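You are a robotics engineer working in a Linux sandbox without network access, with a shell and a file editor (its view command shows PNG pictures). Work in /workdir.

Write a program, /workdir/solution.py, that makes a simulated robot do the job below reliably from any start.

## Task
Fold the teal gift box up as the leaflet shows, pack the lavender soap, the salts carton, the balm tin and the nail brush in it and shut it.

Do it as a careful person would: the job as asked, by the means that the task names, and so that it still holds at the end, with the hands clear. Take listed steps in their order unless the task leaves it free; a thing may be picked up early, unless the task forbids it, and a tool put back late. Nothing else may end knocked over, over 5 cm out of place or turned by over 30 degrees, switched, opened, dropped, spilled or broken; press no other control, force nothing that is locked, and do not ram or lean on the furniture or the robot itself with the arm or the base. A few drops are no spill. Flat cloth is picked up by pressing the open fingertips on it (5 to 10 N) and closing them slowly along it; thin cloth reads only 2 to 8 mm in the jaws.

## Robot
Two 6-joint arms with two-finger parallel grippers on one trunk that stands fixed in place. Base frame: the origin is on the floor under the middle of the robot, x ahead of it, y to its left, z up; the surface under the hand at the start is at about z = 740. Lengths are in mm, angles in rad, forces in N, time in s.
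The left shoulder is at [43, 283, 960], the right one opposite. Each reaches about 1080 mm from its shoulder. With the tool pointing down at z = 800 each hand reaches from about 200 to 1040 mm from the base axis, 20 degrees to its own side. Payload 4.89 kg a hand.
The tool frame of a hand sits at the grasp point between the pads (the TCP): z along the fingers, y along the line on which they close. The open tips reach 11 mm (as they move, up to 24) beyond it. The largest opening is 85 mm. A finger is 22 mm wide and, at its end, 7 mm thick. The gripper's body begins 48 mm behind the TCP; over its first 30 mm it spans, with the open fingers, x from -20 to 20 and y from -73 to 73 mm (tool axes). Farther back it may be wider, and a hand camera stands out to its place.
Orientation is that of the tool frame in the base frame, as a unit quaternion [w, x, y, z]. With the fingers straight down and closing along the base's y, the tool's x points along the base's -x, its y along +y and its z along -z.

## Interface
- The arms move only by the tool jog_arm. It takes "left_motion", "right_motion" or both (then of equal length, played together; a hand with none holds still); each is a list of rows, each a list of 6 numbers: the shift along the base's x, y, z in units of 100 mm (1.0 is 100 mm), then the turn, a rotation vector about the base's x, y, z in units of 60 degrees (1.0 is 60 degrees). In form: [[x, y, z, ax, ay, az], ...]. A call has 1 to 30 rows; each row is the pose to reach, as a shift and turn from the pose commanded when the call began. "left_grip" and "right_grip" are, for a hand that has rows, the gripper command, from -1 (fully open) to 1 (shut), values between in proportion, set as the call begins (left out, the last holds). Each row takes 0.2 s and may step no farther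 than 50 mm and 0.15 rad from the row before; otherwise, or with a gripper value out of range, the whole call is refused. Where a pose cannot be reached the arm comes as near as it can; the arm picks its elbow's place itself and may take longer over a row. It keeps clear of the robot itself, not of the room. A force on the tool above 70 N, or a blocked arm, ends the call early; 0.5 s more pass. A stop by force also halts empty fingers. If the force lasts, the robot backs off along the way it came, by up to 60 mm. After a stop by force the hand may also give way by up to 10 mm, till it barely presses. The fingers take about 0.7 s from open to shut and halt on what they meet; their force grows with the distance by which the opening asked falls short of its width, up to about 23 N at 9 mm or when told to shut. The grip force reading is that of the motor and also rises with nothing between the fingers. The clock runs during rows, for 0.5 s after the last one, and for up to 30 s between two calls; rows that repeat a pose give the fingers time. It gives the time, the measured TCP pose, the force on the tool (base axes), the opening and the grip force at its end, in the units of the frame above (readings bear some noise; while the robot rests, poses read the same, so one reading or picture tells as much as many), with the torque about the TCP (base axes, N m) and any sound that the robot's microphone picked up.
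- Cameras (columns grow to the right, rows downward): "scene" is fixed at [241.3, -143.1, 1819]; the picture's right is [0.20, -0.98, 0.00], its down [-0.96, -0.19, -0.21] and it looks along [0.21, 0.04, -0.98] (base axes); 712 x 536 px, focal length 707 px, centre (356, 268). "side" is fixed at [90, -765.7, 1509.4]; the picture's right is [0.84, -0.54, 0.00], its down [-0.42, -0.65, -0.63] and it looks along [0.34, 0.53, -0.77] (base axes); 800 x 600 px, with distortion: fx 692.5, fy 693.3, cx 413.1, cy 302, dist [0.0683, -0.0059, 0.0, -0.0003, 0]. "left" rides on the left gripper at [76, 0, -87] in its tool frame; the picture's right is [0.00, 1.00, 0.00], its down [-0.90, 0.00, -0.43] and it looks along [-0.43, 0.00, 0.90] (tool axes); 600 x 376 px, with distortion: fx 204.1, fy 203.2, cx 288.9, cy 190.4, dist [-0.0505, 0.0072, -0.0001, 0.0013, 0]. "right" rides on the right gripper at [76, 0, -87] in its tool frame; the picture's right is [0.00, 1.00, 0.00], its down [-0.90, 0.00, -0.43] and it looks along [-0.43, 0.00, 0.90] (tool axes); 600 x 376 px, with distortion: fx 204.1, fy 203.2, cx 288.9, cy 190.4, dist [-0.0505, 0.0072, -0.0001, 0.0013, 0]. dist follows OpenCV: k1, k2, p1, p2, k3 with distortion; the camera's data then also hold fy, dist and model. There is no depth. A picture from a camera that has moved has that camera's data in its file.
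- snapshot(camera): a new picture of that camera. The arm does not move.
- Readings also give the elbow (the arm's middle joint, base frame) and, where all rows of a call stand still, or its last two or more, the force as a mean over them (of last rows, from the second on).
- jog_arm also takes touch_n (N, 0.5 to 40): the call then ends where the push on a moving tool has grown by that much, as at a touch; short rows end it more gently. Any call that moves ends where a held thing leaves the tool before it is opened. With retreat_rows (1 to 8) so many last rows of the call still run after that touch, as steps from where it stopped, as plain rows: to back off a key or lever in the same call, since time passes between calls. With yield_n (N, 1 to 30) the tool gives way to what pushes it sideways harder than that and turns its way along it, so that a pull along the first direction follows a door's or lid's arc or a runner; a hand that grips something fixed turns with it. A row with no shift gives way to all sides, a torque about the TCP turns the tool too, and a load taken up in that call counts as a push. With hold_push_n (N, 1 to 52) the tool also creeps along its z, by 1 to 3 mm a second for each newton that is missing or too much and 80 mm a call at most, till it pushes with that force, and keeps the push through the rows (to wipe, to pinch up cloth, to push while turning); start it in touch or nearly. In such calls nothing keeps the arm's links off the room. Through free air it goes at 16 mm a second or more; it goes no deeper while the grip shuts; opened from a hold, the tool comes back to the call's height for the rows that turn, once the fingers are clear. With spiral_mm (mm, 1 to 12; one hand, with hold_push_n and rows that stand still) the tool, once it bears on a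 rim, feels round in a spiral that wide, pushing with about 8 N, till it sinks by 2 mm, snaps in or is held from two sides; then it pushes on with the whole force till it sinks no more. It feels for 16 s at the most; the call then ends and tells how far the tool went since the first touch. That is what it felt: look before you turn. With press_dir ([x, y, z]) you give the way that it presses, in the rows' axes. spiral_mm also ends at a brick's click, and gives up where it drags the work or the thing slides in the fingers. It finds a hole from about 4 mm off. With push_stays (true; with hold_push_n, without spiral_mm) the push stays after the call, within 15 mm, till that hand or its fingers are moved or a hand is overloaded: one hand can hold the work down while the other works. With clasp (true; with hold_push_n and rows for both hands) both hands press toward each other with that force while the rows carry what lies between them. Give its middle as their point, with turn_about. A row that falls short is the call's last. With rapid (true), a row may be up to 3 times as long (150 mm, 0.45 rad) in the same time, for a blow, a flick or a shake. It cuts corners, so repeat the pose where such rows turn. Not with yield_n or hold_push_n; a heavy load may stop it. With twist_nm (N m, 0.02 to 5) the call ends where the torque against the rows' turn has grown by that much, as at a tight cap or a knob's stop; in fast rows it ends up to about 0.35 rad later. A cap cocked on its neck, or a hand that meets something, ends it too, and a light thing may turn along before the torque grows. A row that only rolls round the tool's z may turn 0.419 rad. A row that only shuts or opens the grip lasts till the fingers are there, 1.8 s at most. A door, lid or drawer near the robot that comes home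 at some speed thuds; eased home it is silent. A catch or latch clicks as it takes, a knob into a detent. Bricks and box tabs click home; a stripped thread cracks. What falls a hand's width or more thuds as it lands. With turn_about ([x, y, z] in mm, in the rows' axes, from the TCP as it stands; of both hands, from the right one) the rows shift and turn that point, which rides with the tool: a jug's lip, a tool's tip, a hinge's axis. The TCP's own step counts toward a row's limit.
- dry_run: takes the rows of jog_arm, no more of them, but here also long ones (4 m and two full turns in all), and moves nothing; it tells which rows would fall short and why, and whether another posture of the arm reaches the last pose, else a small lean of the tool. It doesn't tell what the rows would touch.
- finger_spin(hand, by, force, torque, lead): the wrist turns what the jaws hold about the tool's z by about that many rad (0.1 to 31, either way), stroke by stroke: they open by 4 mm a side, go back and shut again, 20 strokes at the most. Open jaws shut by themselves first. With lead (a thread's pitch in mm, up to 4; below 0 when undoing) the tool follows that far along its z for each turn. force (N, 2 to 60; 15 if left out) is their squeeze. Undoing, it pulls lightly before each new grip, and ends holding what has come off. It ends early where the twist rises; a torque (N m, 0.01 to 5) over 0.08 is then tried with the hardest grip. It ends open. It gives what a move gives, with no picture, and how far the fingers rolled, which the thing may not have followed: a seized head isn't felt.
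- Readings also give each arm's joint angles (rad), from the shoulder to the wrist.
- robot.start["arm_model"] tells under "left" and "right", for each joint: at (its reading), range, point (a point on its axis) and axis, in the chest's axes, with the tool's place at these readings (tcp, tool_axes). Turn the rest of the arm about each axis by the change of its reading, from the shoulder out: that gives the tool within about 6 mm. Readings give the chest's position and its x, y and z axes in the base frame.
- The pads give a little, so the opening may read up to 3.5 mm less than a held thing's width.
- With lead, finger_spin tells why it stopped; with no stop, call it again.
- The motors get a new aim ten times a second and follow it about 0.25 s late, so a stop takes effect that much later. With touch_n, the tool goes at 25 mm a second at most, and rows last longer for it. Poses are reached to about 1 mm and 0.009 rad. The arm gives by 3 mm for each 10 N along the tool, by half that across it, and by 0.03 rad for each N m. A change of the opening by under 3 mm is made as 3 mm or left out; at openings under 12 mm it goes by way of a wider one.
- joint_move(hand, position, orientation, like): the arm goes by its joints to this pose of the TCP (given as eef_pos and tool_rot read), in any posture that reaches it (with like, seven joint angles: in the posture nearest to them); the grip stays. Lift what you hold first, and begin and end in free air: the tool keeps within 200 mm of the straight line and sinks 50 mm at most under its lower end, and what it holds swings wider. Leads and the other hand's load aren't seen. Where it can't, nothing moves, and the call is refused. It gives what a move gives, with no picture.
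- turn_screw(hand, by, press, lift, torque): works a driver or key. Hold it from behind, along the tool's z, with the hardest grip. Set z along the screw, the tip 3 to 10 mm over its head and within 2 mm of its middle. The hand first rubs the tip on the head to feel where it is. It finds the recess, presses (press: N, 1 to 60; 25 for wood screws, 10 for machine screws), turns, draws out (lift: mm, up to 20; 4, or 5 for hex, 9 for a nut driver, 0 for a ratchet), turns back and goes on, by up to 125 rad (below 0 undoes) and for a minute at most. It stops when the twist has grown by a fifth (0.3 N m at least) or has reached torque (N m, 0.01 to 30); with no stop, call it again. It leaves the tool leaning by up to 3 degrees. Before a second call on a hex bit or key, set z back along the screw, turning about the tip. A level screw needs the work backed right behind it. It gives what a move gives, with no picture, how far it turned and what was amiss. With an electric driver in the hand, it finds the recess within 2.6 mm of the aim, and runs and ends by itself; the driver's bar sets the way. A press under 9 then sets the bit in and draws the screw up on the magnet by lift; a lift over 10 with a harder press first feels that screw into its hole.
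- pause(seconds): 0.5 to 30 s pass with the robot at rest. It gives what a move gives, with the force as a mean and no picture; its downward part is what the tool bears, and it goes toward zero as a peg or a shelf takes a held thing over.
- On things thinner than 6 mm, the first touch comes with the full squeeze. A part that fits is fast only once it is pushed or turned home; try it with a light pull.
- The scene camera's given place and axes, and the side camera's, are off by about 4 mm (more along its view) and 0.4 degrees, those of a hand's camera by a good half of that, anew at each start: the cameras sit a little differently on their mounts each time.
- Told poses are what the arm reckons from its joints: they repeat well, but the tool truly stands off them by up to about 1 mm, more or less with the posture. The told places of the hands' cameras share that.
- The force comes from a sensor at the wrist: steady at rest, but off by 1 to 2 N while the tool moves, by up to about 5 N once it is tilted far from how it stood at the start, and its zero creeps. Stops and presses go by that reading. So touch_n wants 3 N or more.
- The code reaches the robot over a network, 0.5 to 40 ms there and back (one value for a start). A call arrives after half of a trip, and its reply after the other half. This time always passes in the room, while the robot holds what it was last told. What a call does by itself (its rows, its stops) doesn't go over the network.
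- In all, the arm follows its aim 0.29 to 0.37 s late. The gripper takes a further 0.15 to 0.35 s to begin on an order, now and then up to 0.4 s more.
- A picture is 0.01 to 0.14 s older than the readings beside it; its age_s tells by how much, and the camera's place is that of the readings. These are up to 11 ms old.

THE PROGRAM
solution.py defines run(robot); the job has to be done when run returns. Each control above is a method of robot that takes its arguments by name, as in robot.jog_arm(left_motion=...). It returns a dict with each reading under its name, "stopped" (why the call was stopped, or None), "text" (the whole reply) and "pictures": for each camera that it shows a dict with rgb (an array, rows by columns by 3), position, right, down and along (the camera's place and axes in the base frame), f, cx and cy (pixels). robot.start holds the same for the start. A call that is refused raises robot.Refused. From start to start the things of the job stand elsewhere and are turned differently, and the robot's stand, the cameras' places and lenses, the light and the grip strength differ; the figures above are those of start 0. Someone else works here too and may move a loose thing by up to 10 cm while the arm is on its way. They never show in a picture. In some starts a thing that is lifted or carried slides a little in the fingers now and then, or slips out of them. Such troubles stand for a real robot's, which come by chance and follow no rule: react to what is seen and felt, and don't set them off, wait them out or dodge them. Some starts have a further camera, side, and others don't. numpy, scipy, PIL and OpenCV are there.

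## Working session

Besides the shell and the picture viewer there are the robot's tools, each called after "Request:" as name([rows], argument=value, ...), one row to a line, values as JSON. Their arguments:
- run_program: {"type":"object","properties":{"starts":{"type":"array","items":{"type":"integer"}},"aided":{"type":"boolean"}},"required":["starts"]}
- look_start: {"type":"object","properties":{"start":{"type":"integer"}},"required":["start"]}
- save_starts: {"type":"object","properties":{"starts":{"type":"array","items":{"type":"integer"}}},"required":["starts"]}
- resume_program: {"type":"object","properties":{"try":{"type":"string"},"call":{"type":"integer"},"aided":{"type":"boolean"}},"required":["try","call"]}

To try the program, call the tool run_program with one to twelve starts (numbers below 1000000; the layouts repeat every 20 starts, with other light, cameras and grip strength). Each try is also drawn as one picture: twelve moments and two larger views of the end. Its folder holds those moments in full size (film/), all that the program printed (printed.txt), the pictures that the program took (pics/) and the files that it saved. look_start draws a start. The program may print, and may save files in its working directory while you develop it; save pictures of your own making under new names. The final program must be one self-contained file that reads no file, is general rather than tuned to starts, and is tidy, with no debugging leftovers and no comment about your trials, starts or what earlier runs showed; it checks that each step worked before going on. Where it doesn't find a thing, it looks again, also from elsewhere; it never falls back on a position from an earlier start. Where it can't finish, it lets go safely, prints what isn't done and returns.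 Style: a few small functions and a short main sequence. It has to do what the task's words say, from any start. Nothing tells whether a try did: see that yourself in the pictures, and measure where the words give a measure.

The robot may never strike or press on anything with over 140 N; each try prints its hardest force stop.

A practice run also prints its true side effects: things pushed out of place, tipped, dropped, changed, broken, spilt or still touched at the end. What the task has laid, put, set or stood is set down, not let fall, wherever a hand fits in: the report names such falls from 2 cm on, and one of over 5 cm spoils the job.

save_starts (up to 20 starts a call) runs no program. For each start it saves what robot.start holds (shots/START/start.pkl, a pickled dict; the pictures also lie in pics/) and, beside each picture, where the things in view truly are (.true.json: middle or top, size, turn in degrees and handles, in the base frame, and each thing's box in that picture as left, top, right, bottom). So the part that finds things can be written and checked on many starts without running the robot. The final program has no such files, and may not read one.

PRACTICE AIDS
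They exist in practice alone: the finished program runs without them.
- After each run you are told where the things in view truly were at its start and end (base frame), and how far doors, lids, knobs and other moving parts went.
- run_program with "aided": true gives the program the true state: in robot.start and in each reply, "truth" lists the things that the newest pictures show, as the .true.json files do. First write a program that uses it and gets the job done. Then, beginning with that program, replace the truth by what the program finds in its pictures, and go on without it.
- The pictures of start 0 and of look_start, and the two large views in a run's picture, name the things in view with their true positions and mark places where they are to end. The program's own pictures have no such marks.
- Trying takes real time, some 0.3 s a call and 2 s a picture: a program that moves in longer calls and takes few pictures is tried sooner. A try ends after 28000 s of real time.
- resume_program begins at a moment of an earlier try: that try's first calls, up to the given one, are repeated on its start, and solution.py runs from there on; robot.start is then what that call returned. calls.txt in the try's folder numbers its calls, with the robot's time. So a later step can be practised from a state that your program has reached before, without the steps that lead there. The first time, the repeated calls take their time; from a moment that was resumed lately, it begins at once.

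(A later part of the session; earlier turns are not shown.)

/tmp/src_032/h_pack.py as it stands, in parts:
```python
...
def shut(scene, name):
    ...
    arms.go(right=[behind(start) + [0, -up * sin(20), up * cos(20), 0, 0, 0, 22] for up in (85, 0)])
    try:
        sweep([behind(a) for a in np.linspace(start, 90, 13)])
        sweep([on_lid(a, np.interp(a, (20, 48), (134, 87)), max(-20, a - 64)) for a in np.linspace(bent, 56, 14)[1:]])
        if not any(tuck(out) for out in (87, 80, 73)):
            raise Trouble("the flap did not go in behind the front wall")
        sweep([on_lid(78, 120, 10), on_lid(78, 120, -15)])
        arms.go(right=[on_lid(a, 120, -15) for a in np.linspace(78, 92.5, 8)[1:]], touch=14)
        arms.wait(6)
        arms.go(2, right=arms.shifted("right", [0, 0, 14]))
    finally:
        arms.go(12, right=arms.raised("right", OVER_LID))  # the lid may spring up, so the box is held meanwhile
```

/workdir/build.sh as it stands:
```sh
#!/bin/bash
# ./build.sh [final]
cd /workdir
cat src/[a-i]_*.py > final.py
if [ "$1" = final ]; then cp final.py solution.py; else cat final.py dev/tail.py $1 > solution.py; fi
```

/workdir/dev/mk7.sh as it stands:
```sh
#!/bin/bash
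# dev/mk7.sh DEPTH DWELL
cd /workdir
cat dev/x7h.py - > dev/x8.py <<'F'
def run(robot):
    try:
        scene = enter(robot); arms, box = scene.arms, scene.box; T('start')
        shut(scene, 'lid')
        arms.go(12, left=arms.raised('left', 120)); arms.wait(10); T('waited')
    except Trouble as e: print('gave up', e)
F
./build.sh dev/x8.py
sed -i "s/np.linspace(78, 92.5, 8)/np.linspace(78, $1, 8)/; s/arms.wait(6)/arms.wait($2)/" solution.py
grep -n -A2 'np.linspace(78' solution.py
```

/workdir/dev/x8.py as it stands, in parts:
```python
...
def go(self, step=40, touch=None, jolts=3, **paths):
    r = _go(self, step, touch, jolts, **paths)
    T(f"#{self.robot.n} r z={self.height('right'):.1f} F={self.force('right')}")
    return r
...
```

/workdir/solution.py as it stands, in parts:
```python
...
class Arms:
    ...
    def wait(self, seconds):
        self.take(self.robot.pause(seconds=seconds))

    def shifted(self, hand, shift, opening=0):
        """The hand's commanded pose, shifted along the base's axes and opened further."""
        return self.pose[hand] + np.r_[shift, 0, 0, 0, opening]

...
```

Request:
resume_program(try="032_start122", call=327, aided=true)

```text
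start 122: the program ran to its end; ended at 790 s after 17 calls; force stops 0; side effects: none; picture: runs/034_start122/film.png
truly, at the start (base frame, mm): teal gift box middle [494.0, -26.0, 741.0], turned -167.0 degrees; lavender soap middle [628.0, 192.0, 750.0], turned 106.0 degrees; teal gift box inside top [494.0, -28.0, 743.0], turned -167.0 degrees; salts carton middle [543.0, 213.0, 750.0], turned -132.0 degrees; balm tin middle [437.0, 223.0, 749.0], turned 134.0 degrees; nail brush middle [520.0, 365.0, 750.0], turned -27.0 degrees; teal gift box left back ear middle [622.0, -106.0, 741.0], turned to 0.0 degrees (shut 90.0, open 0.0); teal gift box left lid wing middle [637.0, -211.0, 741.0], turned to 0.0 degrees (shut 90.0, open 0.0); teal gift box back wall middle [518.0, -131.0, 741.0], turned to -0.0 degrees (shut 90.0, open 0.0); teal gift box left side middle [598.0, -2.0, 741.0], turned to -0.0 degrees (shut 90.0, open 0.0); teal gift box lid middle [542.0, -230.0, 741.0], turned to 0.0 degrees (shut 90.0, open 0.0); boat leaflet middle [801.0, -340.0, 873.0], turned 90.0 degrees; gift box leaflet middle [807.0, 170.0, 873.0], turned -93.0 degrees; teal gift box lid flap middle [564.0, -325.0, 741.0], turned to 0.0 degrees (shut 90.0, open 0.0); teal gift box right back ear middle [414.0, -155.0, 741.0], turned to 0.0 degrees (shut 90.0, open 0.0); teal gift box right lid wing middle [448.0, -255.0, 741.0], turned to 0.0 degrees (shut 90.0, open 0.0)
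truly, at the end (base frame, mm): teal gift box middle [521.0, -127.0, 741.0], turned 179.0 degrees; lavender soap middle [550.0, -110.0, 753.0], turned 89.0 degrees; teal gift box inside top [520.0, -129.0, 743.0], turned 179.0 degrees; salts carton middle [486.0, -104.0, 753.0], turned 179.0 degrees; balm tin middle [550.0, -171.0, 753.0], turned 43.0 degrees; nail brush middle [488.0, -166.0, 753.0], turned -1.0 degrees; teal gift box wall top middle [522.0, -49.0, 793.0], turned to 81.5 degrees (shut 90.0, open 0.0); teal gift box right front ear middle [469.0, -48.0, 767.0], turned to 89.6 degrees (shut 90.0, open 0.0); teal gift box lid flap middle [521.0, -57.0, 771.0], turned to 87.2 degrees (shut 90.0, open 0.0); teal gift box inner wall middle [521.0, -53.0, 768.0], turned to 97.6 degrees (shut 90.0, open 0.0); teal gift box front wall middle [522.0, -45.0, 767.0], turned to 89.5 degrees (shut 90.0, open 0.0); teal gift box lid middle [520.0, -134.0, 792.0], turned to 92.5 degrees (shut 90.0, open 0.0); teal gift box right lid wing middle [444.0, -130.0, 773.0], turned to 91.8 degrees (shut 90.0, open 0.0); teal gift box right side middle [439.0, -126.0, 767.0], turned to 89.5 degrees (shut 90.0, open 0.0); teal gift box left lid wing middle [596.0, -132.0, 773.0], turned to 93.4 degrees (shut 90.0, open 0.0); teal gift box left side middle [602.0, -128.0, 767.0], turned to 89.5 degrees (shut 90.0, open 0.0)
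truly, parts that move: teal gift box left back ear turns from 90 (shut) to 0 (open) degrees: 0 at the start, 0 to 89.7 on the way, 89.7 at the end; teal gift box left lid wing turns from 90 (shut) to 0 (open) degrees: 0 at the start, 0 to 93.5 on the way, 93.4 at the end; teal gift box back wall turns from 90 (shut) to 0 (open) degrees: -0 at the start, -0 to 37 on the way, 36.4 at the end; teal gift box left side turns from 90 (shut) to 0 (open) degrees: -0 at the start, -0 to 89.5 on the way, 89.5 at the end; teal gift box lid turns from 90 (shut) to 0 (open) degrees: 0 at the start, -0.3 to 92.5 on the way, 92.5 at the end; teal gift box lid flap turns from 90 (shut) to 0 (open) degrees: 0 at the start, 0 to 111.3 on the way, 87.2 at the end; teal gift box right back ear turns from 90 (shut) to 0 (open) degrees: 0 at the start, 0 to 89.6 on the way, 89.6 at the end; teal gift box right lid wing turns from 90 (shut) to 0 (open) degrees: 0 at the start, 0 to 91.8 on the way, 91.8 at the end
```

```bash
cd /workdir; tail -7 $(ls -d runs/* | tail -1)/log.txt | cut -c1-150; dev/mk7.sh 92.5 20
```

```text
T #10 r z=67.6 F=[-1.2  0.3  0.9] bw=36.4? lid=77.4 flap=110.4 Fwg=93.4 Nwg=91.8 Fs=88.8 Ns=88.7 fw=89.6 iw=97.6 z 810.0
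T #11 r z=89.9 F=[-0.5 -0.2 -0.6] bw=36.4? lid=78.5 flap=96.3 Fwg=93.4 Nwg=91.8 Fs=88.8 Ns=88.7 fw=89.6 iw=97.6 z 808.0
T #12 r z=56.6 F=[-2.7 -2.5  7.1] bw=36.4? lid=92.0 flap=88.3 Fwg=93.4 Nwg=91.8 Fs=89.5 Ns=89.5 fw=89.6 iw=97.6 z 789.0
T #14 r z=70.6 F=[-0.2  0.3 -1.5] bw=36.4? lid=92.5 flap=87.2 Fwg=93.4 Nwg=91.8 Fs=89.5 Ns=89.5 fw=89.6 iw=97.6 z 792.0
T #15 r z=265.0 F=[ 0.2 -0.5 -1.3] bw=36.4? lid=92.5 flap=87.2 Fwg=93.4 Nwg=91.8 Fs=89.5 Ns=89.5 fw=89.6 iw=97.6 z 792.0
T #16 r z=265.0 F=[-0.5 -0.7 -0.8] bw=36.4? lid=92.5 flap=87.2 Fwg=93.4 Nwg=91.8 Fs=89.5 Ns=89.5 fw=89.5 iw=97.6 z 792.0
T waited bw=36.4? lid=92.5 flap=87.2 Fwg=93.4 Nwg=91.8 Fs=89.5 Ns=89.5 fw=89.5 iw=97.6 z 792.0
900:        arms.go(right=[on_lid(a, 120, -15) for a in np.linspace(78, 92.5, 8)[1:]], touch=14)
901-        arms.wait(20)
902-        arms.go(2, right=arms.shifted("right", [0, 0, 14]))
```

Request:
resume_program(try="032_start122", call=327, aided=true)

```text
start 122: the program ran to its end; ended at 803 s after 18 calls; force stops 0; side effects: none; picture: runs/035_start122/film.png
truly, at the start (base frame, mm): teal gift box middle [494.0, -26.0, 741.0], turned -167.0 degrees; lavender soap middle [628.0, 192.0, 750.0], turned 106.0 degrees; teal gift box inside top [494.0, -28.0, 743.0], turned -167.0 degrees; salts carton middle [543.0, 213.0, 750.0], turned -132.0 degrees; balm tin middle [437.0, 223.0, 749.0], turned 134.0 degrees; nail brush middle [520.0, 365.0, 750.0], turned -27.0 degrees; teal gift box left back ear middle [622.0, -106.0, 741.0], turned to 0.0 degrees (shut 90.0, open 0.0); teal gift box left lid wing middle [637.0, -211.0, 741.0], turned to 0.0 degrees (shut 90.0, open 0.0); teal gift box back wall middle [518.0, -131.0, 741.0], turned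 to -0.0 degrees (shut 90.0, open 0.0); teal gift box left side middle [598.0, -2.0, 741.0], turned to -0.0 degrees (shut 90.0, open 0.0); teal gift box lid middle [542.0, -230.0, 741.0], turned to 0.0 degrees (shut 90.0, open 0.0); boat leaflet middle [801.0, -340.0, 873.0], turned 90.0 degrees; gift box leaflet middle [807.0, 170.0, 873.0], turned -93.0 degrees; teal gift box lid flap middle [564.0, -325.0, 741.0], turned to 0.0 degrees (shut 90.0, open 0.0); teal gift box right back ear middle [414.0, -155.0, 741.0], turned to 0.0 degrees (shut 90.0, open 0.0); teal gift box right lid wing middle [448.0, -255.0, 741.0], turned to 0.0 degrees (shut 90.0, open 0.0)
truly, at the end (base frame, mm): teal gift box middle [520.0, -127.0, 741.0], turned 179.0 degrees; lavender soap middle [550.0, -110.0, 753.0], turned 89.0 degrees; teal gift box inside top [520.0, -129.0, 743.0], turned 179.0 degrees; salts carton middle [487.0, -104.0, 753.0], turned 179.0 degrees; balm tin middle [550.0, -171.0, 753.0], turned 43.0 degrees; nail brush middle [487.0, -165.0, 753.0], turned -1.0 degrees; teal gift box wall top middle [522.0, -49.0, 793.0], turned to 81.5 degrees (shut 90.0, open 0.0); teal gift box right front ear middle [469.0, -48.0, 767.0], turned to 89.6 degrees (shut 90.0, open 0.0); teal gift box lid flap middle [522.0, -57.0, 771.0], turned to 86.9 degrees (shut 90.0, open 0.0); teal gift box inner wall middle [522.0, -52.0, 768.0], turned to 97.6 degrees (shut 90.0, open 0.0); teal gift box front wall middle [522.0, -45.0, 767.0], turned to 89.5 degrees (shut 90.0, open 0.0); teal gift box lid middle [520.0, -134.0, 792.0], turned to 92.8 degrees (shut 90.0, open 0.0); teal gift box right lid wing middle [444.0, -130.0, 772.0], turned to 91.8 degrees (shut 90.0,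 open 0.0); teal gift box right side middle [439.0, -126.0, 767.0], turned to 89.5 degrees (shut 90.0, open 0.0); teal gift box left lid wing middle [596.0, -132.0, 772.0], turned to 93.4 degrees (shut 90.0, open 0.0); teal gift box left side middle [602.0, -128.0, 767.0], turned to 89.5 degrees (shut 90.0, open 0.0)
truly, parts that move: teal gift box left back ear turns from 90 (shut) to 0 (open) degrees: 0 at the start, 0 to 89.7 on the way, 89.7 at the end; teal gift box left lid wing turns from 90 (shut) to 0 (open) degrees: 0 at the start, 0 to 93.5 on the way, 93.4 at the end; teal gift box back wall turns from 90 (shut) to 0 (open) degrees: -0 at the start, -0 to 37 on the way, 36.3 at the end; teal gift box left side turns from 90 (shut) to 0 (open) degrees: -0 at the start, -0 to 89.5 on the way, 89.5 at the end; teal gift box lid turns from 90 (shut) to 0 (open) degrees: 0 at the start, -0.3 to 92.8 on the way, 92.8 at the end; teal gift box lid flap turns from 90 (shut) to 0 (open) degrees: 0 at the start, 0 to 112.1 on the way, 86.9 at the end; teal gift box right back ear turns from 90 (shut) to 0 (open) degrees: 0 at the start, 0 to 89.6 on the way, 89.6 at the end; teal gift box right lid wing turns from 90 (shut) to 0 (open) degrees: 0 at the start, 0 to 91.8 on the way, 91.8 at the end
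```

```bash
cd /workdir; tail -7 $(ls -d runs/* | tail -1)/log.txt | cut -c1-150
```

```text
T #11 r z=67.6 F=[ 1.5 -0.9  1. ] bw=36.3? lid=77.6 flap=110.6 Fwg=93.4 Nwg=91.8 Fs=88.8 Ns=88.7 fw=89.5 iw=97.6 z 810.0
T #12 r z=89.9 F=[-1.7  0.   0. ] bw=36.3? lid=77.8 flap=96.3 Fwg=93.4 Nwg=91.8 Fs=88.8 Ns=88.7 fw=89.6 iw=97.6 z 809.0
T #13 r z=59.8 F=[-0.9  0.   1.9] bw=36.3? lid=92.8 flap=87.4 Fwg=93.4 Nwg=91.8 Fs=89.5 Ns=89.5 fw=89.5 iw=97.6 z 789.0
T #15 r z=73.8 F=[-0.8 -0.4 -0.9] bw=36.3? lid=92.8 flap=86.9 Fwg=93.4 Nwg=91.8 Fs=89.5 Ns=89.5 fw=89.5 iw=97.6 z 792.0
T #16 r z=265.0 F=[-0.3 -0.8 -1.4] bw=36.3? lid=92.8 flap=86.9 Fwg=93.4 Nwg=91.8 Fs=89.5 Ns=89.5 fw=89.5 iw=97.6 z 792.0
T #17 r z=265.0 F=[-0.5 -0.8 -1.4] bw=36.3? lid=92.8 flap=86.9 Fwg=93.4 Nwg=91.8 Fs=89.5 Ns=89.5 fw=89.5 iw=97.6 z 792.0
T waited bw=36.3? lid=92.8 flap=86.9 Fwg=93.4 Nwg=91.8 Fs=89.5 Ns=89.5 fw=89.5 iw=97.6 z 792.0
```

```bash
cd /workdir; python3 - <<'E'
p='src/h_pack.py'; s=open(p).read()
old='''        arms.wait(6)
        arms.go(2, right=arms.shifted("right", [0, 0, 14]))
'''
new='''        arms.wait(8)
        # The back wall gives a little as the finger comes off, and may take the lid up: a straight push seats it.
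        arms.go(2, right=arms.shifted("right", [0, 0, 18]))
        arms.go(2, 14, right=arms.shifted("right", [0, 0, -16]))
        arms.wait(8)
        arms.go(2, right=arms.shifted("right", [0, 0, 14]))
'''
assert old in s
open(p,'w').write(s.replace(old,new))
E
./build.sh dev/x8.py; python3 - <<'E'
s=open('/workdir/solution.py').read()
open('/workdir/solution.py','w').write(s.replace('arms.wait(8)','arms.wait(0.5)',1))
E
grep -n -A7 'np.linspace(78' solution.py
```

```text
900:        arms.go(right=[on_lid(a, 120, -15) for a in np.linspace(78, 92.5, 8)[1:]], touch=14)
901-        arms.wait(0.5)
902-        # The back wall gives a little as the finger comes off, and may take the lid up: a straight push seats it.
903-        arms.go(2, right=arms.shifted("right", [0, 0, 18]))
904-        arms.go(2, 14, right=arms.shifted("right", [0, 0, -16]))
905-        arms.wait(8)
906-        arms.go(2, right=arms.shifted("right", [0, 0, 14]))
907-    finally:
```

Request:
resume_program(try="032_start122", call=327, aided=true)

```text
start 122: the program ran to its end; ended at 795 s after 20 calls; force stops 0; side effects: none; picture: runs/036_start122/film.png
truly, at the start (base frame, mm): teal gift box middle [494.0, -26.0, 741.0], turned -167.0 degrees; lavender soap middle [628.0, 192.0, 750.0], turned 106.0 degrees; teal gift box inside top [494.0, -28.0, 743.0], turned -167.0 degrees; salts carton middle [543.0, 213.0, 750.0], turned -132.0 degrees; balm tin middle [437.0, 223.0, 749.0], turned 134.0 degrees; nail brush middle [520.0, 365.0, 750.0], turned -27.0 degrees; teal gift box left back ear middle [622.0, -106.0, 741.0], turned to 0.0 degrees (shut 90.0, open 0.0); teal gift box left lid wing middle [637.0, -211.0, 741.0], turned to 0.0 degrees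 (shut 90.0, open 0.0); teal gift box back wall middle [518.0, -131.0, 741.0], turned to -0.0 degrees (shut 90.0, open 0.0); teal gift box left side middle [598.0, -2.0, 741.0], turned to -0.0 degrees (shut 90.0, open 0.0); teal gift box lid middle [542.0, -230.0, 741.0], turned to 0.0 degrees (shut 90.0, open 0.0); boat leaflet middle [801.0, -340.0, 873.0], turned 90.0 degrees; gift box leaflet middle [807.0, 170.0, 873.0], turned -93.0 degrees; teal gift box lid flap middle [564.0, -325.0, 741.0], turned to 0.0 degrees (shut 90.0, open 0.0); teal gift box right back ear middle [414.0, -155.0, 741.0], turned to 0.0 degrees (shut 90.0, open 0.0); teal gift box right lid wing middle [448.0, -255.0, 741.0], turned to 0.0 degrees (shut 90.0, open 0.0)
truly, at the end (base frame, mm): teal gift box middle [520.0, -127.0, 741.0], turned 179.0 degrees; lavender soap middle [550.0, -110.0, 753.0], turned 89.0 degrees; teal gift box inside top [520.0, -129.0, 743.0], turned 179.0 degrees; salts carton middle [487.0, -104.0, 753.0], turned 179.0 degrees; balm tin middle [550.0, -172.0, 753.0], turned 43.0 degrees; nail brush middle [487.0, -166.0, 753.0], turned -1.0 degrees; teal gift box wall top middle [522.0, -49.0, 793.0], turned to 81.6 degrees (shut 90.0, open 0.0); teal gift box right front ear middle [469.0, -48.0, 767.0], turned to 89.6 degrees (shut 90.0, open 0.0); teal gift box inner wall middle [522.0, -53.0, 768.0], turned to 97.5 degrees (shut 90.0, open 0.0); teal gift box front wall middle [522.0, -46.0, 767.0], turned to 89.5 degrees (shut 90.0, open 0.0); teal gift box lid flap middle [521.0, -57.0, 767.0], turned to 85.8 degrees (shut 90.0, open 0.0); teal gift box lid middle [520.0, -134.0, 790.0], turned to 94.0 degrees (shut 90.0, open 0.0); teal gift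 box right lid wing middle [444.0, -131.0, 771.0], turned to 91.8 degrees (shut 90.0, open 0.0); teal gift box right side middle [439.0, -126.0, 767.0], turned to 89.6 degrees (shut 90.0, open 0.0); teal gift box left lid wing middle [596.0, -133.0, 771.0], turned to 93.1 degrees (shut 90.0, open 0.0); teal gift box left side middle [602.0, -128.0, 767.0], turned to 89.6 degrees (shut 90.0, open 0.0)
truly, parts that move: teal gift box left back ear turns from 90 (shut) to 0 (open) degrees: 0 at the start, 0 to 89.7 on the way, 89.7 at the end; teal gift box left lid wing turns from 90 (shut) to 0 (open) degrees: 0 at the start, 0 to 93.5 on the way, 93.1 at the end; teal gift box back wall turns from 90 (shut) to 0 (open) degrees: -0 at the start, -0 to 37 on the way, 36.2 at the end; teal gift box left side turns from 90 (shut) to 0 (open) degrees: -0 at the start, -0 to 89.6 on the way, 89.6 at the end; teal gift box lid turns from 90 (shut) to 0 (open) degrees: 0 at the start, -0.3 to 94.1 on the way, 94 at the end; teal gift box lid flap turns from 90 (shut) to 0 (open) degrees: 0 at the start, 0 to 111.4 on the way, 85.8 at the end; teal gift box right back ear turns from 90 (shut) to 0 (open) degrees: 0 at the start, 0 to 89.6 on the way, 89.6 at the end; teal gift box right lid wing turns from 90 (shut) to 0 (open) degrees: 0 at the start, 0 to 91.8 on the way, 91.8 at the end
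```

```bash
cd /workdir; tail -9 $(ls -d runs/* | tail -1)/log.txt | cut -c1-150
```

```text
T #10 r z=67.6 F=[ 0.2 -0.6  1.8] bw=36.2? lid=76.9 flap=110.7 Fwg=93.4 Nwg=91.8 Fs=88.8 Ns=88.7 fw=89.6 iw=97.6 z 810.0
T #11 r z=89.9 F=[-0.4 -0.3 -0.5] bw=36.2? lid=77.5 flap=96.6 Fwg=93.4 Nwg=91.8 Fs=88.8 Ns=88.7 fw=89.6 iw=97.6 z 809.0
T #12 r z=59.8 F=[-0.1 -0.2  1.5] bw=36.2? lid=92.5 flap=87.8 Fwg=93.4 Nwg=91.8 Fs=89.5 Ns=89.5 fw=89.6 iw=97.6 z 789.0
T #14 r z=77.8 F=[-1.  -0.7 -2. ] bw=36.2? lid=92.1 flap=87.7 Fwg=93.4 Nwg=91.8 Fs=89.5 Ns=89.5 fw=89.6 iw=97.6 z 792.0
T #15 r z=61.8 F=[-0.2 -0.7  0.4] bw=36.2? lid=94.0 flap=85.8 Fwg=93.2 Nwg=91.8 Fs=89.5 Ns=89.5 fw=89.6 iw=97.5 z 790.0
T #17 r z=75.8 F=[-0.1 -0.8 -1.1] bw=36.2? lid=94.1 flap=85.7 Fwg=93.1 Nwg=91.8 Fs=89.6 Ns=89.6 fw=89.6 iw=97.5 z 790.0
T #18 r z=265.0 F=[-0.8 -0.9 -2. ] bw=36.2? lid=94.0 flap=85.8 Fwg=93.1 Nwg=91.8 Fs=89.6 Ns=89.6 fw=89.6 iw=97.5 z 790.0
T #19 r z=265.0 F=[-0.9 -0.7 -2. ] bw=36.2? lid=94.0 flap=85.8 Fwg=93.1 Nwg=91.8 Fs=89.6 Ns=89.6 fw=89.5 iw=97.5 z 790.0
T waited bw=36.2? lid=94.0 flap=85.8 Fwg=93.1 Nwg=91.8 Fs=89.6 Ns=89.6 fw=89.5 iw=97.5 z 790.0
```

```bash
cd /workdir; sed -i 's/\[0, 0, -16\]))$/[0, 0, -15]))/' src/h_pack.py; diff -r src /tmp/src_032; export OMP_NUM_THREADS=1; ./build.sh; WARN=20 timeout 250 python3 dev/mock.py 0,10 2>&1 | tail -8; WARN=20 timeout 250 python3 dev/mock.py 7,2 2>&1 | tail -8; ./build.sh final; cmp solution.py final.py; awk 'length>120' solution.py | wc -l; wc -l solution.py; cp final.py /tmp/final_037.py; cp -r src /tmp/src_037
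```

```text
diff -r src/h_pack.py /tmp/src_032/h_pack.py
125,129c125
<         arms.wait(8)
<         # The back wall gives a little as the finger comes off, and may take the lid up: a straight push seats it.
<         arms.go(2, right=arms.shifted("right", [0, 0, 18]))
<         arms.go(2, 14, right=arms.shifted("right", [0, 0, -15]))
<         arms.wait(8)
---
>         arms.wait(6)
The box is folded, packed and shut.
--- start 0 edge 305 calls 271 time 574.4
  far side prise:616 #23 l-boat 13 w3
  far side prise:616 #23 l-gift 11 finger
The box is folded, packed and shut.
--- start 10 edge 205 calls 278 time 582.0
  far side prise:616 #23 l-boat 13 w3
  far side prise:616 #23 l-gift 11 finger
  far side prise:616 #23 l-gift 11 finger
  lavender soap pack:842 #210 l-boat 8 body
  lavender soap pack:842 #210 l-gift 15 finger
The box is folded, packed and shut.
--- start 2 edge 355 calls 275 time 582.4
  far side prise:616 #23 l-boat 13 w3
  far side prise:616 #23 l-gift 11 finger
  lavender soap pack:842 #203 l-boat 16 body
0
979 solution.py
```

Request:
run_program(starts=[124,125,126,127,128,129,130,131,132,133,134,135], aided=false)

```text
start 124: the program ran to its end; ended at 729 s after 326 calls; force stops 0; side effects: none; picture: runs/037_start124/film.png
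truly, at the start (base frame, mm): teal gift box middle [447.0, -225.0, 741.0], turned -174.0 degrees; lavender soap middle [494.0, 271.0, 750.0], turned -120.0 degrees; teal gift box inside top [448.0, -227.0, 743.0], turned -174.0 degrees; salts carton middle [388.0, 111.0, 750.0], turned 76.0 degrees; balm tin middle [500.0, 126.0, 749.0], turned -60.0 degrees; nail brush middle [454.0, 192.0, 750.0], turned 8.0 degrees; teal gift box left side middle [554.0, -214.0, 741.0], turned to -0.0 degrees (shut 90.0, open 0.0); teal gift box left front ear middle [542.0, -107.0, 741.0], turned to -0.0 degrees (shut 90.0, open 0.0); teal gift box front wall middle [436.0, -118.0, 741.0], turned to -0.0 degrees (shut 90.0, open 0.0); teal gift box left back ear middle [565.0, -320.0, 741.0], turned to 0.0 degrees (shut 90.0, open 0.0); teal gift box wall top middle [433.0, -90.0, 741.0], turned to -0.0 degrees (shut 90.0, open 0.0); teal gift box back wall middle [459.0, -332.0, 741.0], turned to -0.0 degrees (shut 90.0, open 0.0); teal gift box inner wall middle [430.0, -61.0, 741.0], turned to -0.0 degrees (shut 90.0, open 0.0); gift box leaflet middle [699.0, 0.0, 873.0], turned -90.0 degrees; teal gift box right side middle [341.0, -236.0, 741.0], turned to -0.0 degrees (shut 90.0, open 0.0); teal gift box right front ear middle [330.0, -130.0, 741.0], turned to -0.0 degrees (shut 90.0, open 0.0)
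truly, at the end (base frame, mm): teal gift box middle [427.0, -126.0, 741.0], turned 179.0 degrees; lavender soap middle [456.0, -108.0, 753.0], turned 88.0 degrees; teal gift box inside top [427.0, -128.0, 743.0], turned 179.0 degrees; salts carton middle [393.0, -102.0, 753.0], turned 178.0 degrees; balm tin middle [454.0, -172.0, 753.0], turned -152.0 degrees; nail brush middle [394.0, -164.0, 753.0], turned -2.0 degrees; teal gift box lid middle [427.0, -133.0, 791.0], turned to 93.6 degrees (shut 90.0, open 0.0); teal gift box left back ear middle [478.0, -206.0, 767.0], turned to 89.5 degrees (shut 90.0, open 0.0); teal gift box left lid wing middle [502.0, -132.0, 771.0], turned to 94.0 degrees (shut 90.0, open 0.0); teal gift box back wall middle [425.0, -209.0, 767.0], turned to 87.6 degrees (shut 90.0, open 0.0); teal gift box left side middle [508.0, -128.0, 767.0], turned to 90.0 degrees (shut 90.0, open 0.0); teal gift box wall top middle [429.0, -48.0, 793.0], turned to 82.5 degrees (shut 90.0, open 0.0); teal gift box right back ear middle [372.0, -203.0, 767.0], turned to 89.4 degrees (shut 90.0, open 0.0); teal gift box right lid wing middle [350.0, -128.0, 771.0], turned to 91.9 degrees (shut 90.0, open 0.0); teal gift box lid flap middle [429.0, -56.0, 768.0], turned to 86.1 degrees (shut 90.0, open 0.0); teal gift box left front ear middle [481.0, -49.0, 767.0], turned to 89.6 degrees (shut 90.0, open 0.0)
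truly, parts that move: teal gift box left side turns from 90 (shut) to 0 (open) degrees: -0 at the start, -0 to 156.6 on the way, 90 at the end; teal gift box left front ear turns from 90 (shut) to 0 (open) degrees: -0 at the start, -64.4 to 153.5 on the way, 89.6 at the end; teal gift box front wall turns from 90 (shut) to 0 (open) degrees: -0 at the start, -0 to 90.5 on the way, 89.5 at the end; teal gift box left back ear turns from 90 (shut) to 0 (open) degrees: 0 at the start, -64.4 to 153.8 on the way, 89.5 at the end; teal gift box wall top turns from 90 (shut) to 0 (open) degrees: -0 at the start, -0.1 to 98.3 on the way, 82.5 at the end; teal gift box back wall turns from 90 (shut) to 0 (open) degrees: -0 at the start, -2.7 to 87.6 on the way, 87.6 at the end; teal gift box inner wall turns from 90 (shut) to 0 (open) degrees: -0 at the start, -0.5 to 108.9 on the way, 96.6 at the end; teal gift box right side turns from 90 (shut) to 0 (open) degrees: -0 at the start, -0 to 155.3 on the way, 89.5 at the end
The box is folded, packed and shut.

start 125: the program ran to its end; ended at 733 s after 313 calls; force stops 0; side effects: none; picture: runs/037_start125/film.png
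truly, at the start (base frame, mm): teal gift box middle [526.0, -197.0, 741.0], turned -170.0 degrees; lavender soap middle [622.0, 38.0, 750.0], turned -101.0 degrees; teal gift box inside top [526.0, -199.0, 743.0], turned -170.0 degrees; salts carton middle [510.0, 58.0, 750.0], turned 57.0 degrees; balm tin middle [464.0, 150.0, 749.0], turned -43.0 degrees; nail brush middle [601.0, 198.0, 750.0], turned 112.0 degrees; teal gift box left back ear middle [650.0, -283.0, 741.0], turned to 0.0 degrees (shut 90.0, open 0.0); teal gift box left side middle [631.0, -178.0, 741.0], turned to -0.0 degrees (shut 90.0, open 0.0); teal gift box left lid wing middle [659.0, -389.0, 741.0], turned to 0.0 degrees (shut 90.0, open 0.0); teal gift box back wall middle [545.0, -303.0, 741.0], turned to -0.0 degrees (shut 90.0, open 0.0); boat leaflet middle [801.0, -490.0, 873.0], turned 90.0 degrees; gift box leaflet middle [815.0, -43.0, 873.0], turned -89.0 degrees; teal gift box lid middle [563.0, -403.0, 741.0], turned to 0.0 degrees (shut 90.0, open 0.0); teal gift box left front ear middle [612.0, -73.0, 741.0], turned to -0.0 degrees (shut 90.0, open 0.0); teal gift box inner wall middle [496.0, -35.0, 741.0], turned to -0.0 degrees (shut 90.0, open 0.0); teal gift box right back ear middle [439.0, -321.0, 741.0], turned to 0.0 degrees (shut 90.0, open 0.0)
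truly, at the end (base frame, mm): teal gift box middle [522.0, -128.0, 741.0], turned 179.0 degrees; lavender soap middle [550.0, -111.0, 753.0], turned -91.0 degrees; teal gift box inside top [522.0, -129.0, 743.0], turned 179.0 degrees; salts carton middle [488.0, -104.0, 753.0], turned -1.0 degrees; balm tin middle [551.0, -171.0, 753.0], turned -133.0 degrees; nail brush middle [488.0, -165.0, 753.0], turned 179.0 degrees; teal gift box lid middle [522.0, -135.0, 790.0], turned to 93.9 degrees (shut 90.0, open 0.0); teal gift box left back ear middle [574.0, -207.0, 767.0], turned to 89.4 degrees (shut 90.0, open 0.0); teal gift box left lid wing middle [598.0, -133.0, 771.0], turned to 92.6 degrees (shut 90.0, open 0.0); teal gift box back wall middle [521.0, -210.0, 767.0], turned to 87.6 degrees (shut 90.0, open 0.0); teal gift box left side middle [604.0, -129.0, 767.0], turned to 89.6 degrees (shut 90.0, open 0.0); teal gift box wall top middle [523.0, -49.0, 793.0], turned to 82.1 degrees (shut 90.0, open 0.0); teal gift box right back ear middle [468.0, -205.0, 767.0], turned to 89.4 degrees (shut 90.0, open 0.0); teal gift box right lid wing middle [446.0, -131.0, 771.0], turned to 92.6 degrees (shut 90.0, open 0.0); teal gift box lid flap middle [523.0, -57.0, 767.0], turned to 85.8 degrees (shut 90.0, open 0.0); teal gift box left front ear middle [575.0, -50.0, 767.0], turned to 89.6 degrees (shut 90.0, open 0.0)
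truly, parts that move: teal gift box left back ear turns from 90 (shut) to 0 (open) degrees: 0 at the start, -54.9 to 153.7 on the way, 89.4 at the end; teal gift box left side turns from 90 (shut) to 0 (open) degrees: -0 at the start, -0 to 153.8 on the way, 89.6 at the end; teal gift box left lid wing turns from 90 (shut) to 0 (open) degrees: 0 at the start, 0 to 158.6 on the way, 92.6 at the end; teal gift box back wall turns from 90 (shut) to 0 (open) degrees: -0 at the start, -1.6 to 87.6 on the way, 87.6 at the end; teal gift box lid turns from 90 (shut) to 0 (open) degrees: 0 at the start, -0.3 to 94 on the way, 93.9 at the end; teal gift box left front ear turns from 90 (shut) to 0 (open) degrees: -0 at the start, -55 to 153.9 on the way, 89.6 at the end; teal gift box inner wall turns from 90 (shut) to 0 (open) degrees: -0 at the start, -0.6 to 110 on the way, 97.1 at the end; teal gift box right back ear turns from 90 (shut) to 0 (open) degrees: 0 at the start, -66.2 to 154.3 on the way, 89.4 at the end
The box is folded, packed and shut.

start 126: the program ran to its end; ended at 802 s after 354 calls; force stops 1, the hardest at 70 N; side effects: none; picture: runs/037_start126/film.png
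truly, at the start (base frame, mm): teal gift box middle [344.0, -129.0, 741.0], turned -174.0 degrees; lavender soap middle [470.0, 149.0, 750.0], turned -114.0 degrees; teal gift box inside top [344.0, -131.0, 743.0], turned -174.0 degrees; salts carton middle [404.0, 342.0, 750.0], turned -17.0 degrees; balm tin middle [459.0, 232.0, 749.0], turned 69.0 degrees; nail brush middle [509.0, 357.0, 750.0], turned 27.0 degrees; teal gift box left side middle [451.0, -118.0, 741.0], turned to -0.0 degrees (shut 90.0, open 0.0); teal gift box left front ear middle [440.0, -11.0, 741.0], turned to -0.0 degrees (shut 90.0, open 0.0); teal gift box left back ear middle [461.0, -225.0, 741.0], turned to 0.0 degrees (shut 90.0, open 0.0); gift box leaflet middle [670.0, 116.0, 873.0], turned -91.0 degrees; boat leaflet middle [651.0, -340.0, 873.0], turned 90.0 degrees; teal gift box front wall middle [334.0, -22.0, 741.0], turned to -0.0 degrees (shut 90.0, open 0.0); teal gift box back wall middle [355.0, -236.0, 741.0], turned to -0.0 degrees (shut 90.0, open 0.0); teal gift box left lid wing middle [462.0, -331.0, 741.0], turned to 0.0 degrees (shut 90.0, open 0.0); teal gift box wall top middle [331.0, 6.0, 741.0], turned to -0.0 degrees (shut 90.0, open 0.0); teal gift box inner wall middle [328.0, 35.0, 741.0], turned to -0.0 degrees (shut 90.0, open 0.0)
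truly, at the end (base frame, mm): teal gift box middle [373.0, -133.0, 741.0], turned 179.0 degrees; lavender soap middle [404.0, -118.0, 753.0], turned 88.0 degrees; teal gift box inside top [373.0, -134.0, 743.0], turned 179.0 degrees; salts carton middle [341.0, -110.0, 753.0], turned -2.0 degrees; balm tin middle [403.0, -178.0, 753.0], turned -23.0 degrees; nail brush middle [341.0, -171.0, 753.0], turned -2.0 degrees; teal gift box lid middle [373.0, -140.0, 791.0], turned to 93.8 degrees (shut 90.0, open 0.0); teal gift box left back ear middle [425.0, -212.0, 767.0], turned to 89.4 degrees (shut 90.0, open 0.0); teal gift box left lid wing middle [449.0, -139.0, 771.0], turned to 93.1 degrees (shut 90.0, open 0.0); teal gift box back wall middle [371.0, -215.0, 767.0], turned to 87.6 degrees (shut 90.0, open 0.0); teal gift box left side middle [455.0, -135.0, 767.0], turned to 89.6 degrees (shut 90.0, open 0.0); teal gift box wall top middle [375.0, -54.0, 793.0], turned to 81.9 degrees (shut 90.0, open 0.0); teal gift box right back ear middle [318.0, -210.0, 767.0], turned to 89.4 degrees (shut 90.0, open 0.0); teal gift box right lid wing middle [297.0, -135.0, 771.0], turned to 92.2 degrees (shut 90.0, open 0.0); teal gift box lid flap middle [375.0, -63.0, 768.0], turned to 86.0 degrees (shut 90.0, open 0.0); teal gift box left front ear middle [428.0, -56.0, 767.0], turned to 89.6 degrees (shut 90.0, open 0.0)
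truly, parts that move: teal gift box left side turns from 90 (shut) to 0 (open) degrees: -0 at the start, -0 to 153.8 on the way, 89.6 at the end; teal gift box left front ear turns from 90 (shut) to 0 (open) degrees: -0 at the start, -55.1 to 153.5 on the way, 89.6 at the end; teal gift box left back ear turns from 90 (shut) to 0 (open) degrees: 0 at the start, -55.1 to 154 on the way, 89.4 at the end; teal gift box front wall turns from 90 (shut) to 0 (open) degrees: -0 at the start, -0 to 90.5 on the way, 89.5 at the end; teal gift box back wall turns from 90 (shut) to 0 (open) degrees: -0 at the start, -1.3 to 87.6 on the way, 87.6 at the end; teal gift box left lid wing turns from 90 (shut) to 0 (open) degrees: 0 at the start, 0 to 160 on the way, 93.1 at the end; teal gift box wall top turns from 90 (shut) to 0 (open) degrees: -0 at the start, -0.1 to 98.2 on the way, 81.9 at the end; teal gift box inner wall turns from 90 (shut) to 0 (open) degrees: -0 at the start, -0.5 to 110.3 on the way, 97.2 at the end
The front wall is not done yet: the picture does not show it in place.
The box is folded, packed and shut.

start 127: the program ran to its end; ended at 778 s after 343 calls; force stops 1, the hardest at 70 N; side effects: none; picture: runs/037_start127/film.png
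truly, at the start (base frame, mm): teal gift box middle [413.0, -136.0, 741.0], turned 160.0 degrees; lavender soap middle [539.0, 167.0, 750.0], turned -66.0 degrees; teal gift box inside top [413.0, -137.0, 743.0], turned 160.0 degrees; salts carton middle [402.0, 297.0, 750.0], turned 46.0 degrees; balm tin middle [335.0, 150.0, 749.0], turned 70.0 degrees; nail brush middle [322.0, 353.0, 750.0], turned 101.0 degrees; gift box leaflet middle [705.0, 125.0, 873.0], turned -92.0 degrees; teal gift box left front ear middle [550.0, -71.0, 741.0], turned to -0.0 degrees (shut 90.0, open 0.0); teal gift box inner wall middle [469.0, 19.0, 741.0], turned to -0.0 degrees (shut 90.0, open 0.0); teal gift box wall top middle [459.0, -7.0, 741.0], turned to -0.0 degrees (shut 90.0, open 0.0); teal gift box front wall middle [449.0, -35.0, 741.0], turned to -0.0 degrees (shut 90.0, open 0.0); teal gift box left side middle [514.0, -172.0, 741.0], turned to -0.0 degrees (shut 90.0, open 0.0); teal gift box right front ear middle [349.0, 2.0, 741.0], turned to -0.0 degrees (shut 90.0, open 0.0); teal gift box right side middle [312.0, -99.0, 741.0], turned to -0.0 degrees (shut 90.0, open 0.0); teal gift box left back ear middle [478.0, -272.0, 741.0], turned to 0.0 degrees (shut 90.0, open 0.0); teal gift box back wall middle [377.0, -237.0, 741.0], turned to -0.0 degrees (shut 90.0, open 0.0)
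truly, at the end (base frame, mm): teal gift box middle [427.0, -128.0, 741.0], turned 179.0 degrees; lavender soap middle [456.0, -111.0, 753.0], turned -91.0 degrees; teal gift box inside top [427.0, -130.0, 743.0], turned 179.0 degrees; salts carton middle [392.0, -103.0, 753.0], turned -1.0 degrees; balm tin middle [456.0, -172.0, 753.0], turned -20.0 degrees; nail brush middle [394.0, -165.0, 753.0], turned 179.0 degrees; teal gift box lid middle [427.0, -135.0, 791.0], turned to 93.5 degrees (shut 90.0, open 0.0); teal gift box left back ear middle [478.0, -208.0, 767.0], turned to 89.5 degrees (shut 90.0, open 0.0); teal gift box left lid wing middle [502.0, -134.0, 771.0], turned to 93.3 degrees (shut 90.0, open 0.0); teal gift box back wall middle [425.0, -211.0, 767.0], turned to 87.6 degrees (shut 90.0, open 0.0); teal gift box left side middle [508.0, -130.0, 767.0], turned to 90.0 degrees (shut 90.0, open 0.0); teal gift box wall top middle [428.0, -50.0, 793.0], turned to 82.7 degrees (shut 90.0, open 0.0); teal gift box right back ear middle [372.0, -205.0, 767.0], turned to 89.4 degrees (shut 90.0, open 0.0); teal gift box right lid wing middle [351.0, -131.0, 771.0], turned to 93.7 degrees (shut 90.0, open 0.0); teal gift box lid flap middle [428.0, -58.0, 768.0], turned to 86.3 degrees (shut 90.0, open 0.0); teal gift box left front ear middle [480.0, -51.0, 767.0], turned to 89.6 degrees (shut 90.0, open 0.0)
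truly, parts that move: teal gift box left front ear turns from 90 (shut) to 0 (open) degrees: -0 at the start, -63.7 to 153.9 on the way, 89.6 at the end; teal gift box inner wall turns from 90 (shut) to 0 (open) degrees: -0 at the start, -0.5 to 109.4 on the way, 96.5 at the end; teal gift box wall top turns from 90 (shut) to 0 (open) degrees: -0 at the start, -0.1 to 98.2 on the way, 82.7 at the end; teal gift box front wall turns from 90 (shut) to 0 (open) degrees: -0 at the start, -0 to 90.5 on the way, 89.5 at the end; teal gift box left side turns from 90 (shut) to 0 (open) degrees: -0 at the start, -0 to 156.4 on the way, 90 at the end; teal gift box right front ear turns from 90 (shut) to 0 (open) degrees: -0 at the start, -67.8 to 154.2 on the way, 89.6 at the end; teal gift box right side turns from 90 (shut) to 0 (open) degrees: -0 at the start, -0 to 157.6 on the way, 89.5 at the end; teal gift box left back ear turns from 90 (shut) to 0 (open) degrees: 0 at the start, -63.7 to 153.6 on the way, 89.5 at the end
The lavender soap is not done yet: the fingers shut to 38 mm.
The box is folded, packed and shut.

start 128: the program ran to its end; ended at 839 s after 369 calls; force stops 0; side effects: none; picture: runs/037_start128/film.png
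truly, at the start (base frame, mm): teal gift box middle [434.0, -106.0, 741.0], turned 173.0 degrees; lavender soap middle [496.0, 168.0, 750.0], turned -112.0 degrees; teal gift box inside top [434.0, -108.0, 743.0], turned 173.0 degrees; salts carton middle [576.0, 257.0, 750.0], turned -171.0 degrees; balm tin middle [410.0, 164.0, 749.0], turned -111.0 degrees; nail brush middle [418.0, 313.0, 750.0], turned 66.0 degrees; teal gift box left side middle [541.0, -119.0, 741.0], turned to -0.0 degrees (shut 90.0, open 0.0); teal gift box left front ear middle [553.0, -12.0, 741.0], turned to -0.0 degrees (shut 90.0, open 0.0); teal gift box left back ear middle [528.0, -225.0, 741.0], turned to 0.0 degrees (shut 90.0, open 0.0); teal gift box front wall middle [447.0, 0.0, 741.0], turned to -0.0 degrees (shut 90.0, open 0.0); teal gift box wall top middle [450.0, 29.0, 741.0], turned to -0.0 degrees (shut 90.0, open 0.0); teal gift box inner wall middle [453.0, 57.0, 741.0], turned to -0.0 degrees (shut 90.0, open 0.0); teal gift box back wall middle [422.0, -213.0, 741.0], turned to -0.0 degrees (shut 90.0, open 0.0); gift box leaflet middle [760.0, 129.0, 873.0], turned -93.0 degrees; teal gift box right side middle [328.0, -94.0, 741.0], turned to -0.0 degrees (shut 90.0, open 0.0); teal gift box right front ear middle [340.0, 13.0, 741.0], turned to -0.0 degrees (shut 90.0, open 0.0)
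truly, at the end (base frame, mm): teal gift box middle [473.0, -129.0, 741.0], turned 179.0 degrees; lavender soap middle [502.0, -112.0, 753.0], turned 89.0 degrees; teal gift box inside top [473.0, -130.0, 743.0], turned 179.0 degrees; salts carton middle [440.0, -106.0, 753.0], turned 179.0 degrees; balm tin middle [502.0, -175.0, 753.0], turned 176.0 degrees; nail brush middle [440.0, -167.0, 753.0], turned -1.0 degrees; teal gift box lid middle [473.0, -136.0, 790.0], turned to 93.8 degrees (shut 90.0, open 0.0); teal gift box left back ear middle [524.0, -208.0, 767.0], turned to 89.5 degrees (shut 90.0, open 0.0); teal gift box left lid wing middle [549.0, -135.0, 771.0], turned to 93.5 degrees (shut 90.0, open 0.0); teal gift box back wall middle [471.0, -211.0, 767.0], turned to 87.6 degrees (shut 90.0, open 0.0); teal gift box left side middle [555.0, -131.0, 767.0], turned to 89.7 degrees (shut 90.0, open 0.0); teal gift box wall top middle [475.0, -50.0, 793.0], turned to 81.4 degrees (shut 90.0, open 0.0); teal gift box right back ear middle [418.0, -206.0, 767.0], turned to 89.6 degrees (shut 90.0, open 0.0); teal gift box right lid wing middle [396.0, -131.0, 771.0], turned to 89.5 degrees (shut 90.0, open 0.0); teal gift box lid flap middle [475.0, -59.0, 768.0], turned to 85.9 degrees (shut 90.0, open 0.0); teal gift box inner wall middle [475.0, -54.0, 768.0], turned to 97.7 degrees (shut 90.0, open 0.0)
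truly, parts that move: teal gift box left side turns from 90 (shut) to 0 (open) degrees: -0 at the start, -0 to 151.6 on the way, 89.7 at the end; teal gift box left front ear turns from 90 (shut) to 0 (open) degrees: -0 at the start, -47 to 153.9 on the way, 89.6 at the end; teal gift box left back ear turns from 90 (shut) to 0 (open) degrees: 0 at the start, -46.9 to 153.7 on the way, 89.5 at the end; teal gift box front wall turns from 90 (shut) to 0 (open) degrees: -0 at the start, -0 to 90.5 on the way, 89.5 at the end; teal gift box wall top turns from 90 (shut) to 0 (open) degrees: -0 at the start, -0.1 to 98.1 on the way, 81.4 at the end; teal gift box inner wall turns from 90 (shut) to 0 (open) degrees: -0 at the start, -1.4 to 109 on the way, 97.7 at the end; teal gift box back wall turns from 90 (shut) to 0 (open) degrees: -0 at the start, -1.3 to 87.6 on the way, 87.6 at the end; teal gift box right side turns from 90 (shut) to 0 (open) degrees: -0 at the start, -0 to 156.1 on the way, 89.5 at the end
The front wall is not done yet: the picture does not show it in place.
The balm tin is not done yet: stopped in row 12 (left hand): the held thing left the tool; the commanded pose is now the measured one.
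The box is folded, packed and shut.

start 129: the program ran to its end; ended at 814 s after 368 calls; force stops 0; side effects: none; picture: runs/037_start129/film.png
truly, at the start (base frame, mm): teal gift box middle [461.0, 11.0, 741.0], turned -175.0 degrees; lavender soap middle [291.0, 201.0, 750.0], turned 81.0 degrees; teal gift box inside top [461.0, 9.0, 743.0], turned -175.0 degrees; salts carton middle [377.0, 381.0, 750.0], turned -48.0 degrees; balm tin middle [563.0, 310.0, 749.0], turned -73.0 degrees; nail brush middle [406.0, 285.0, 750.0], turned -100.0 degrees; teal gift box left side middle [568.0, 20.0, 741.0], turned to -0.0 degrees (shut 90.0, open 0.0); teal gift box left front ear middle [559.0, 128.0, 741.0], turned to -0.0 degrees (shut 90.0, open 0.0); teal gift box left back ear middle [577.0, -86.0, 741.0], turned to 0.0 degrees (shut 90.0, open 0.0); gift box leaflet middle [705.0, 212.0, 873.0], turned -91.0 degrees; teal gift box front wall middle [452.0, 118.0, 741.0], turned to -0.0 degrees (shut 90.0, open 0.0); teal gift box back wall middle [471.0, -96.0, 741.0], turned to -0.0 degrees (shut 90.0, open 0.0); teal gift box wall top middle [449.0, 147.0, 741.0], turned to -0.0 degrees (shut 90.0, open 0.0); teal gift box inner wall middle [447.0, 175.0, 741.0], turned to -0.0 degrees (shut 90.0, open 0.0); teal gift box right side middle [355.0, 2.0, 741.0], turned to -0.0 degrees (shut 90.0, open 0.0); teal gift box left lid wing middle [576.0, -192.0, 741.0], turned to 0.0 degrees (shut 90.0, open 0.0)
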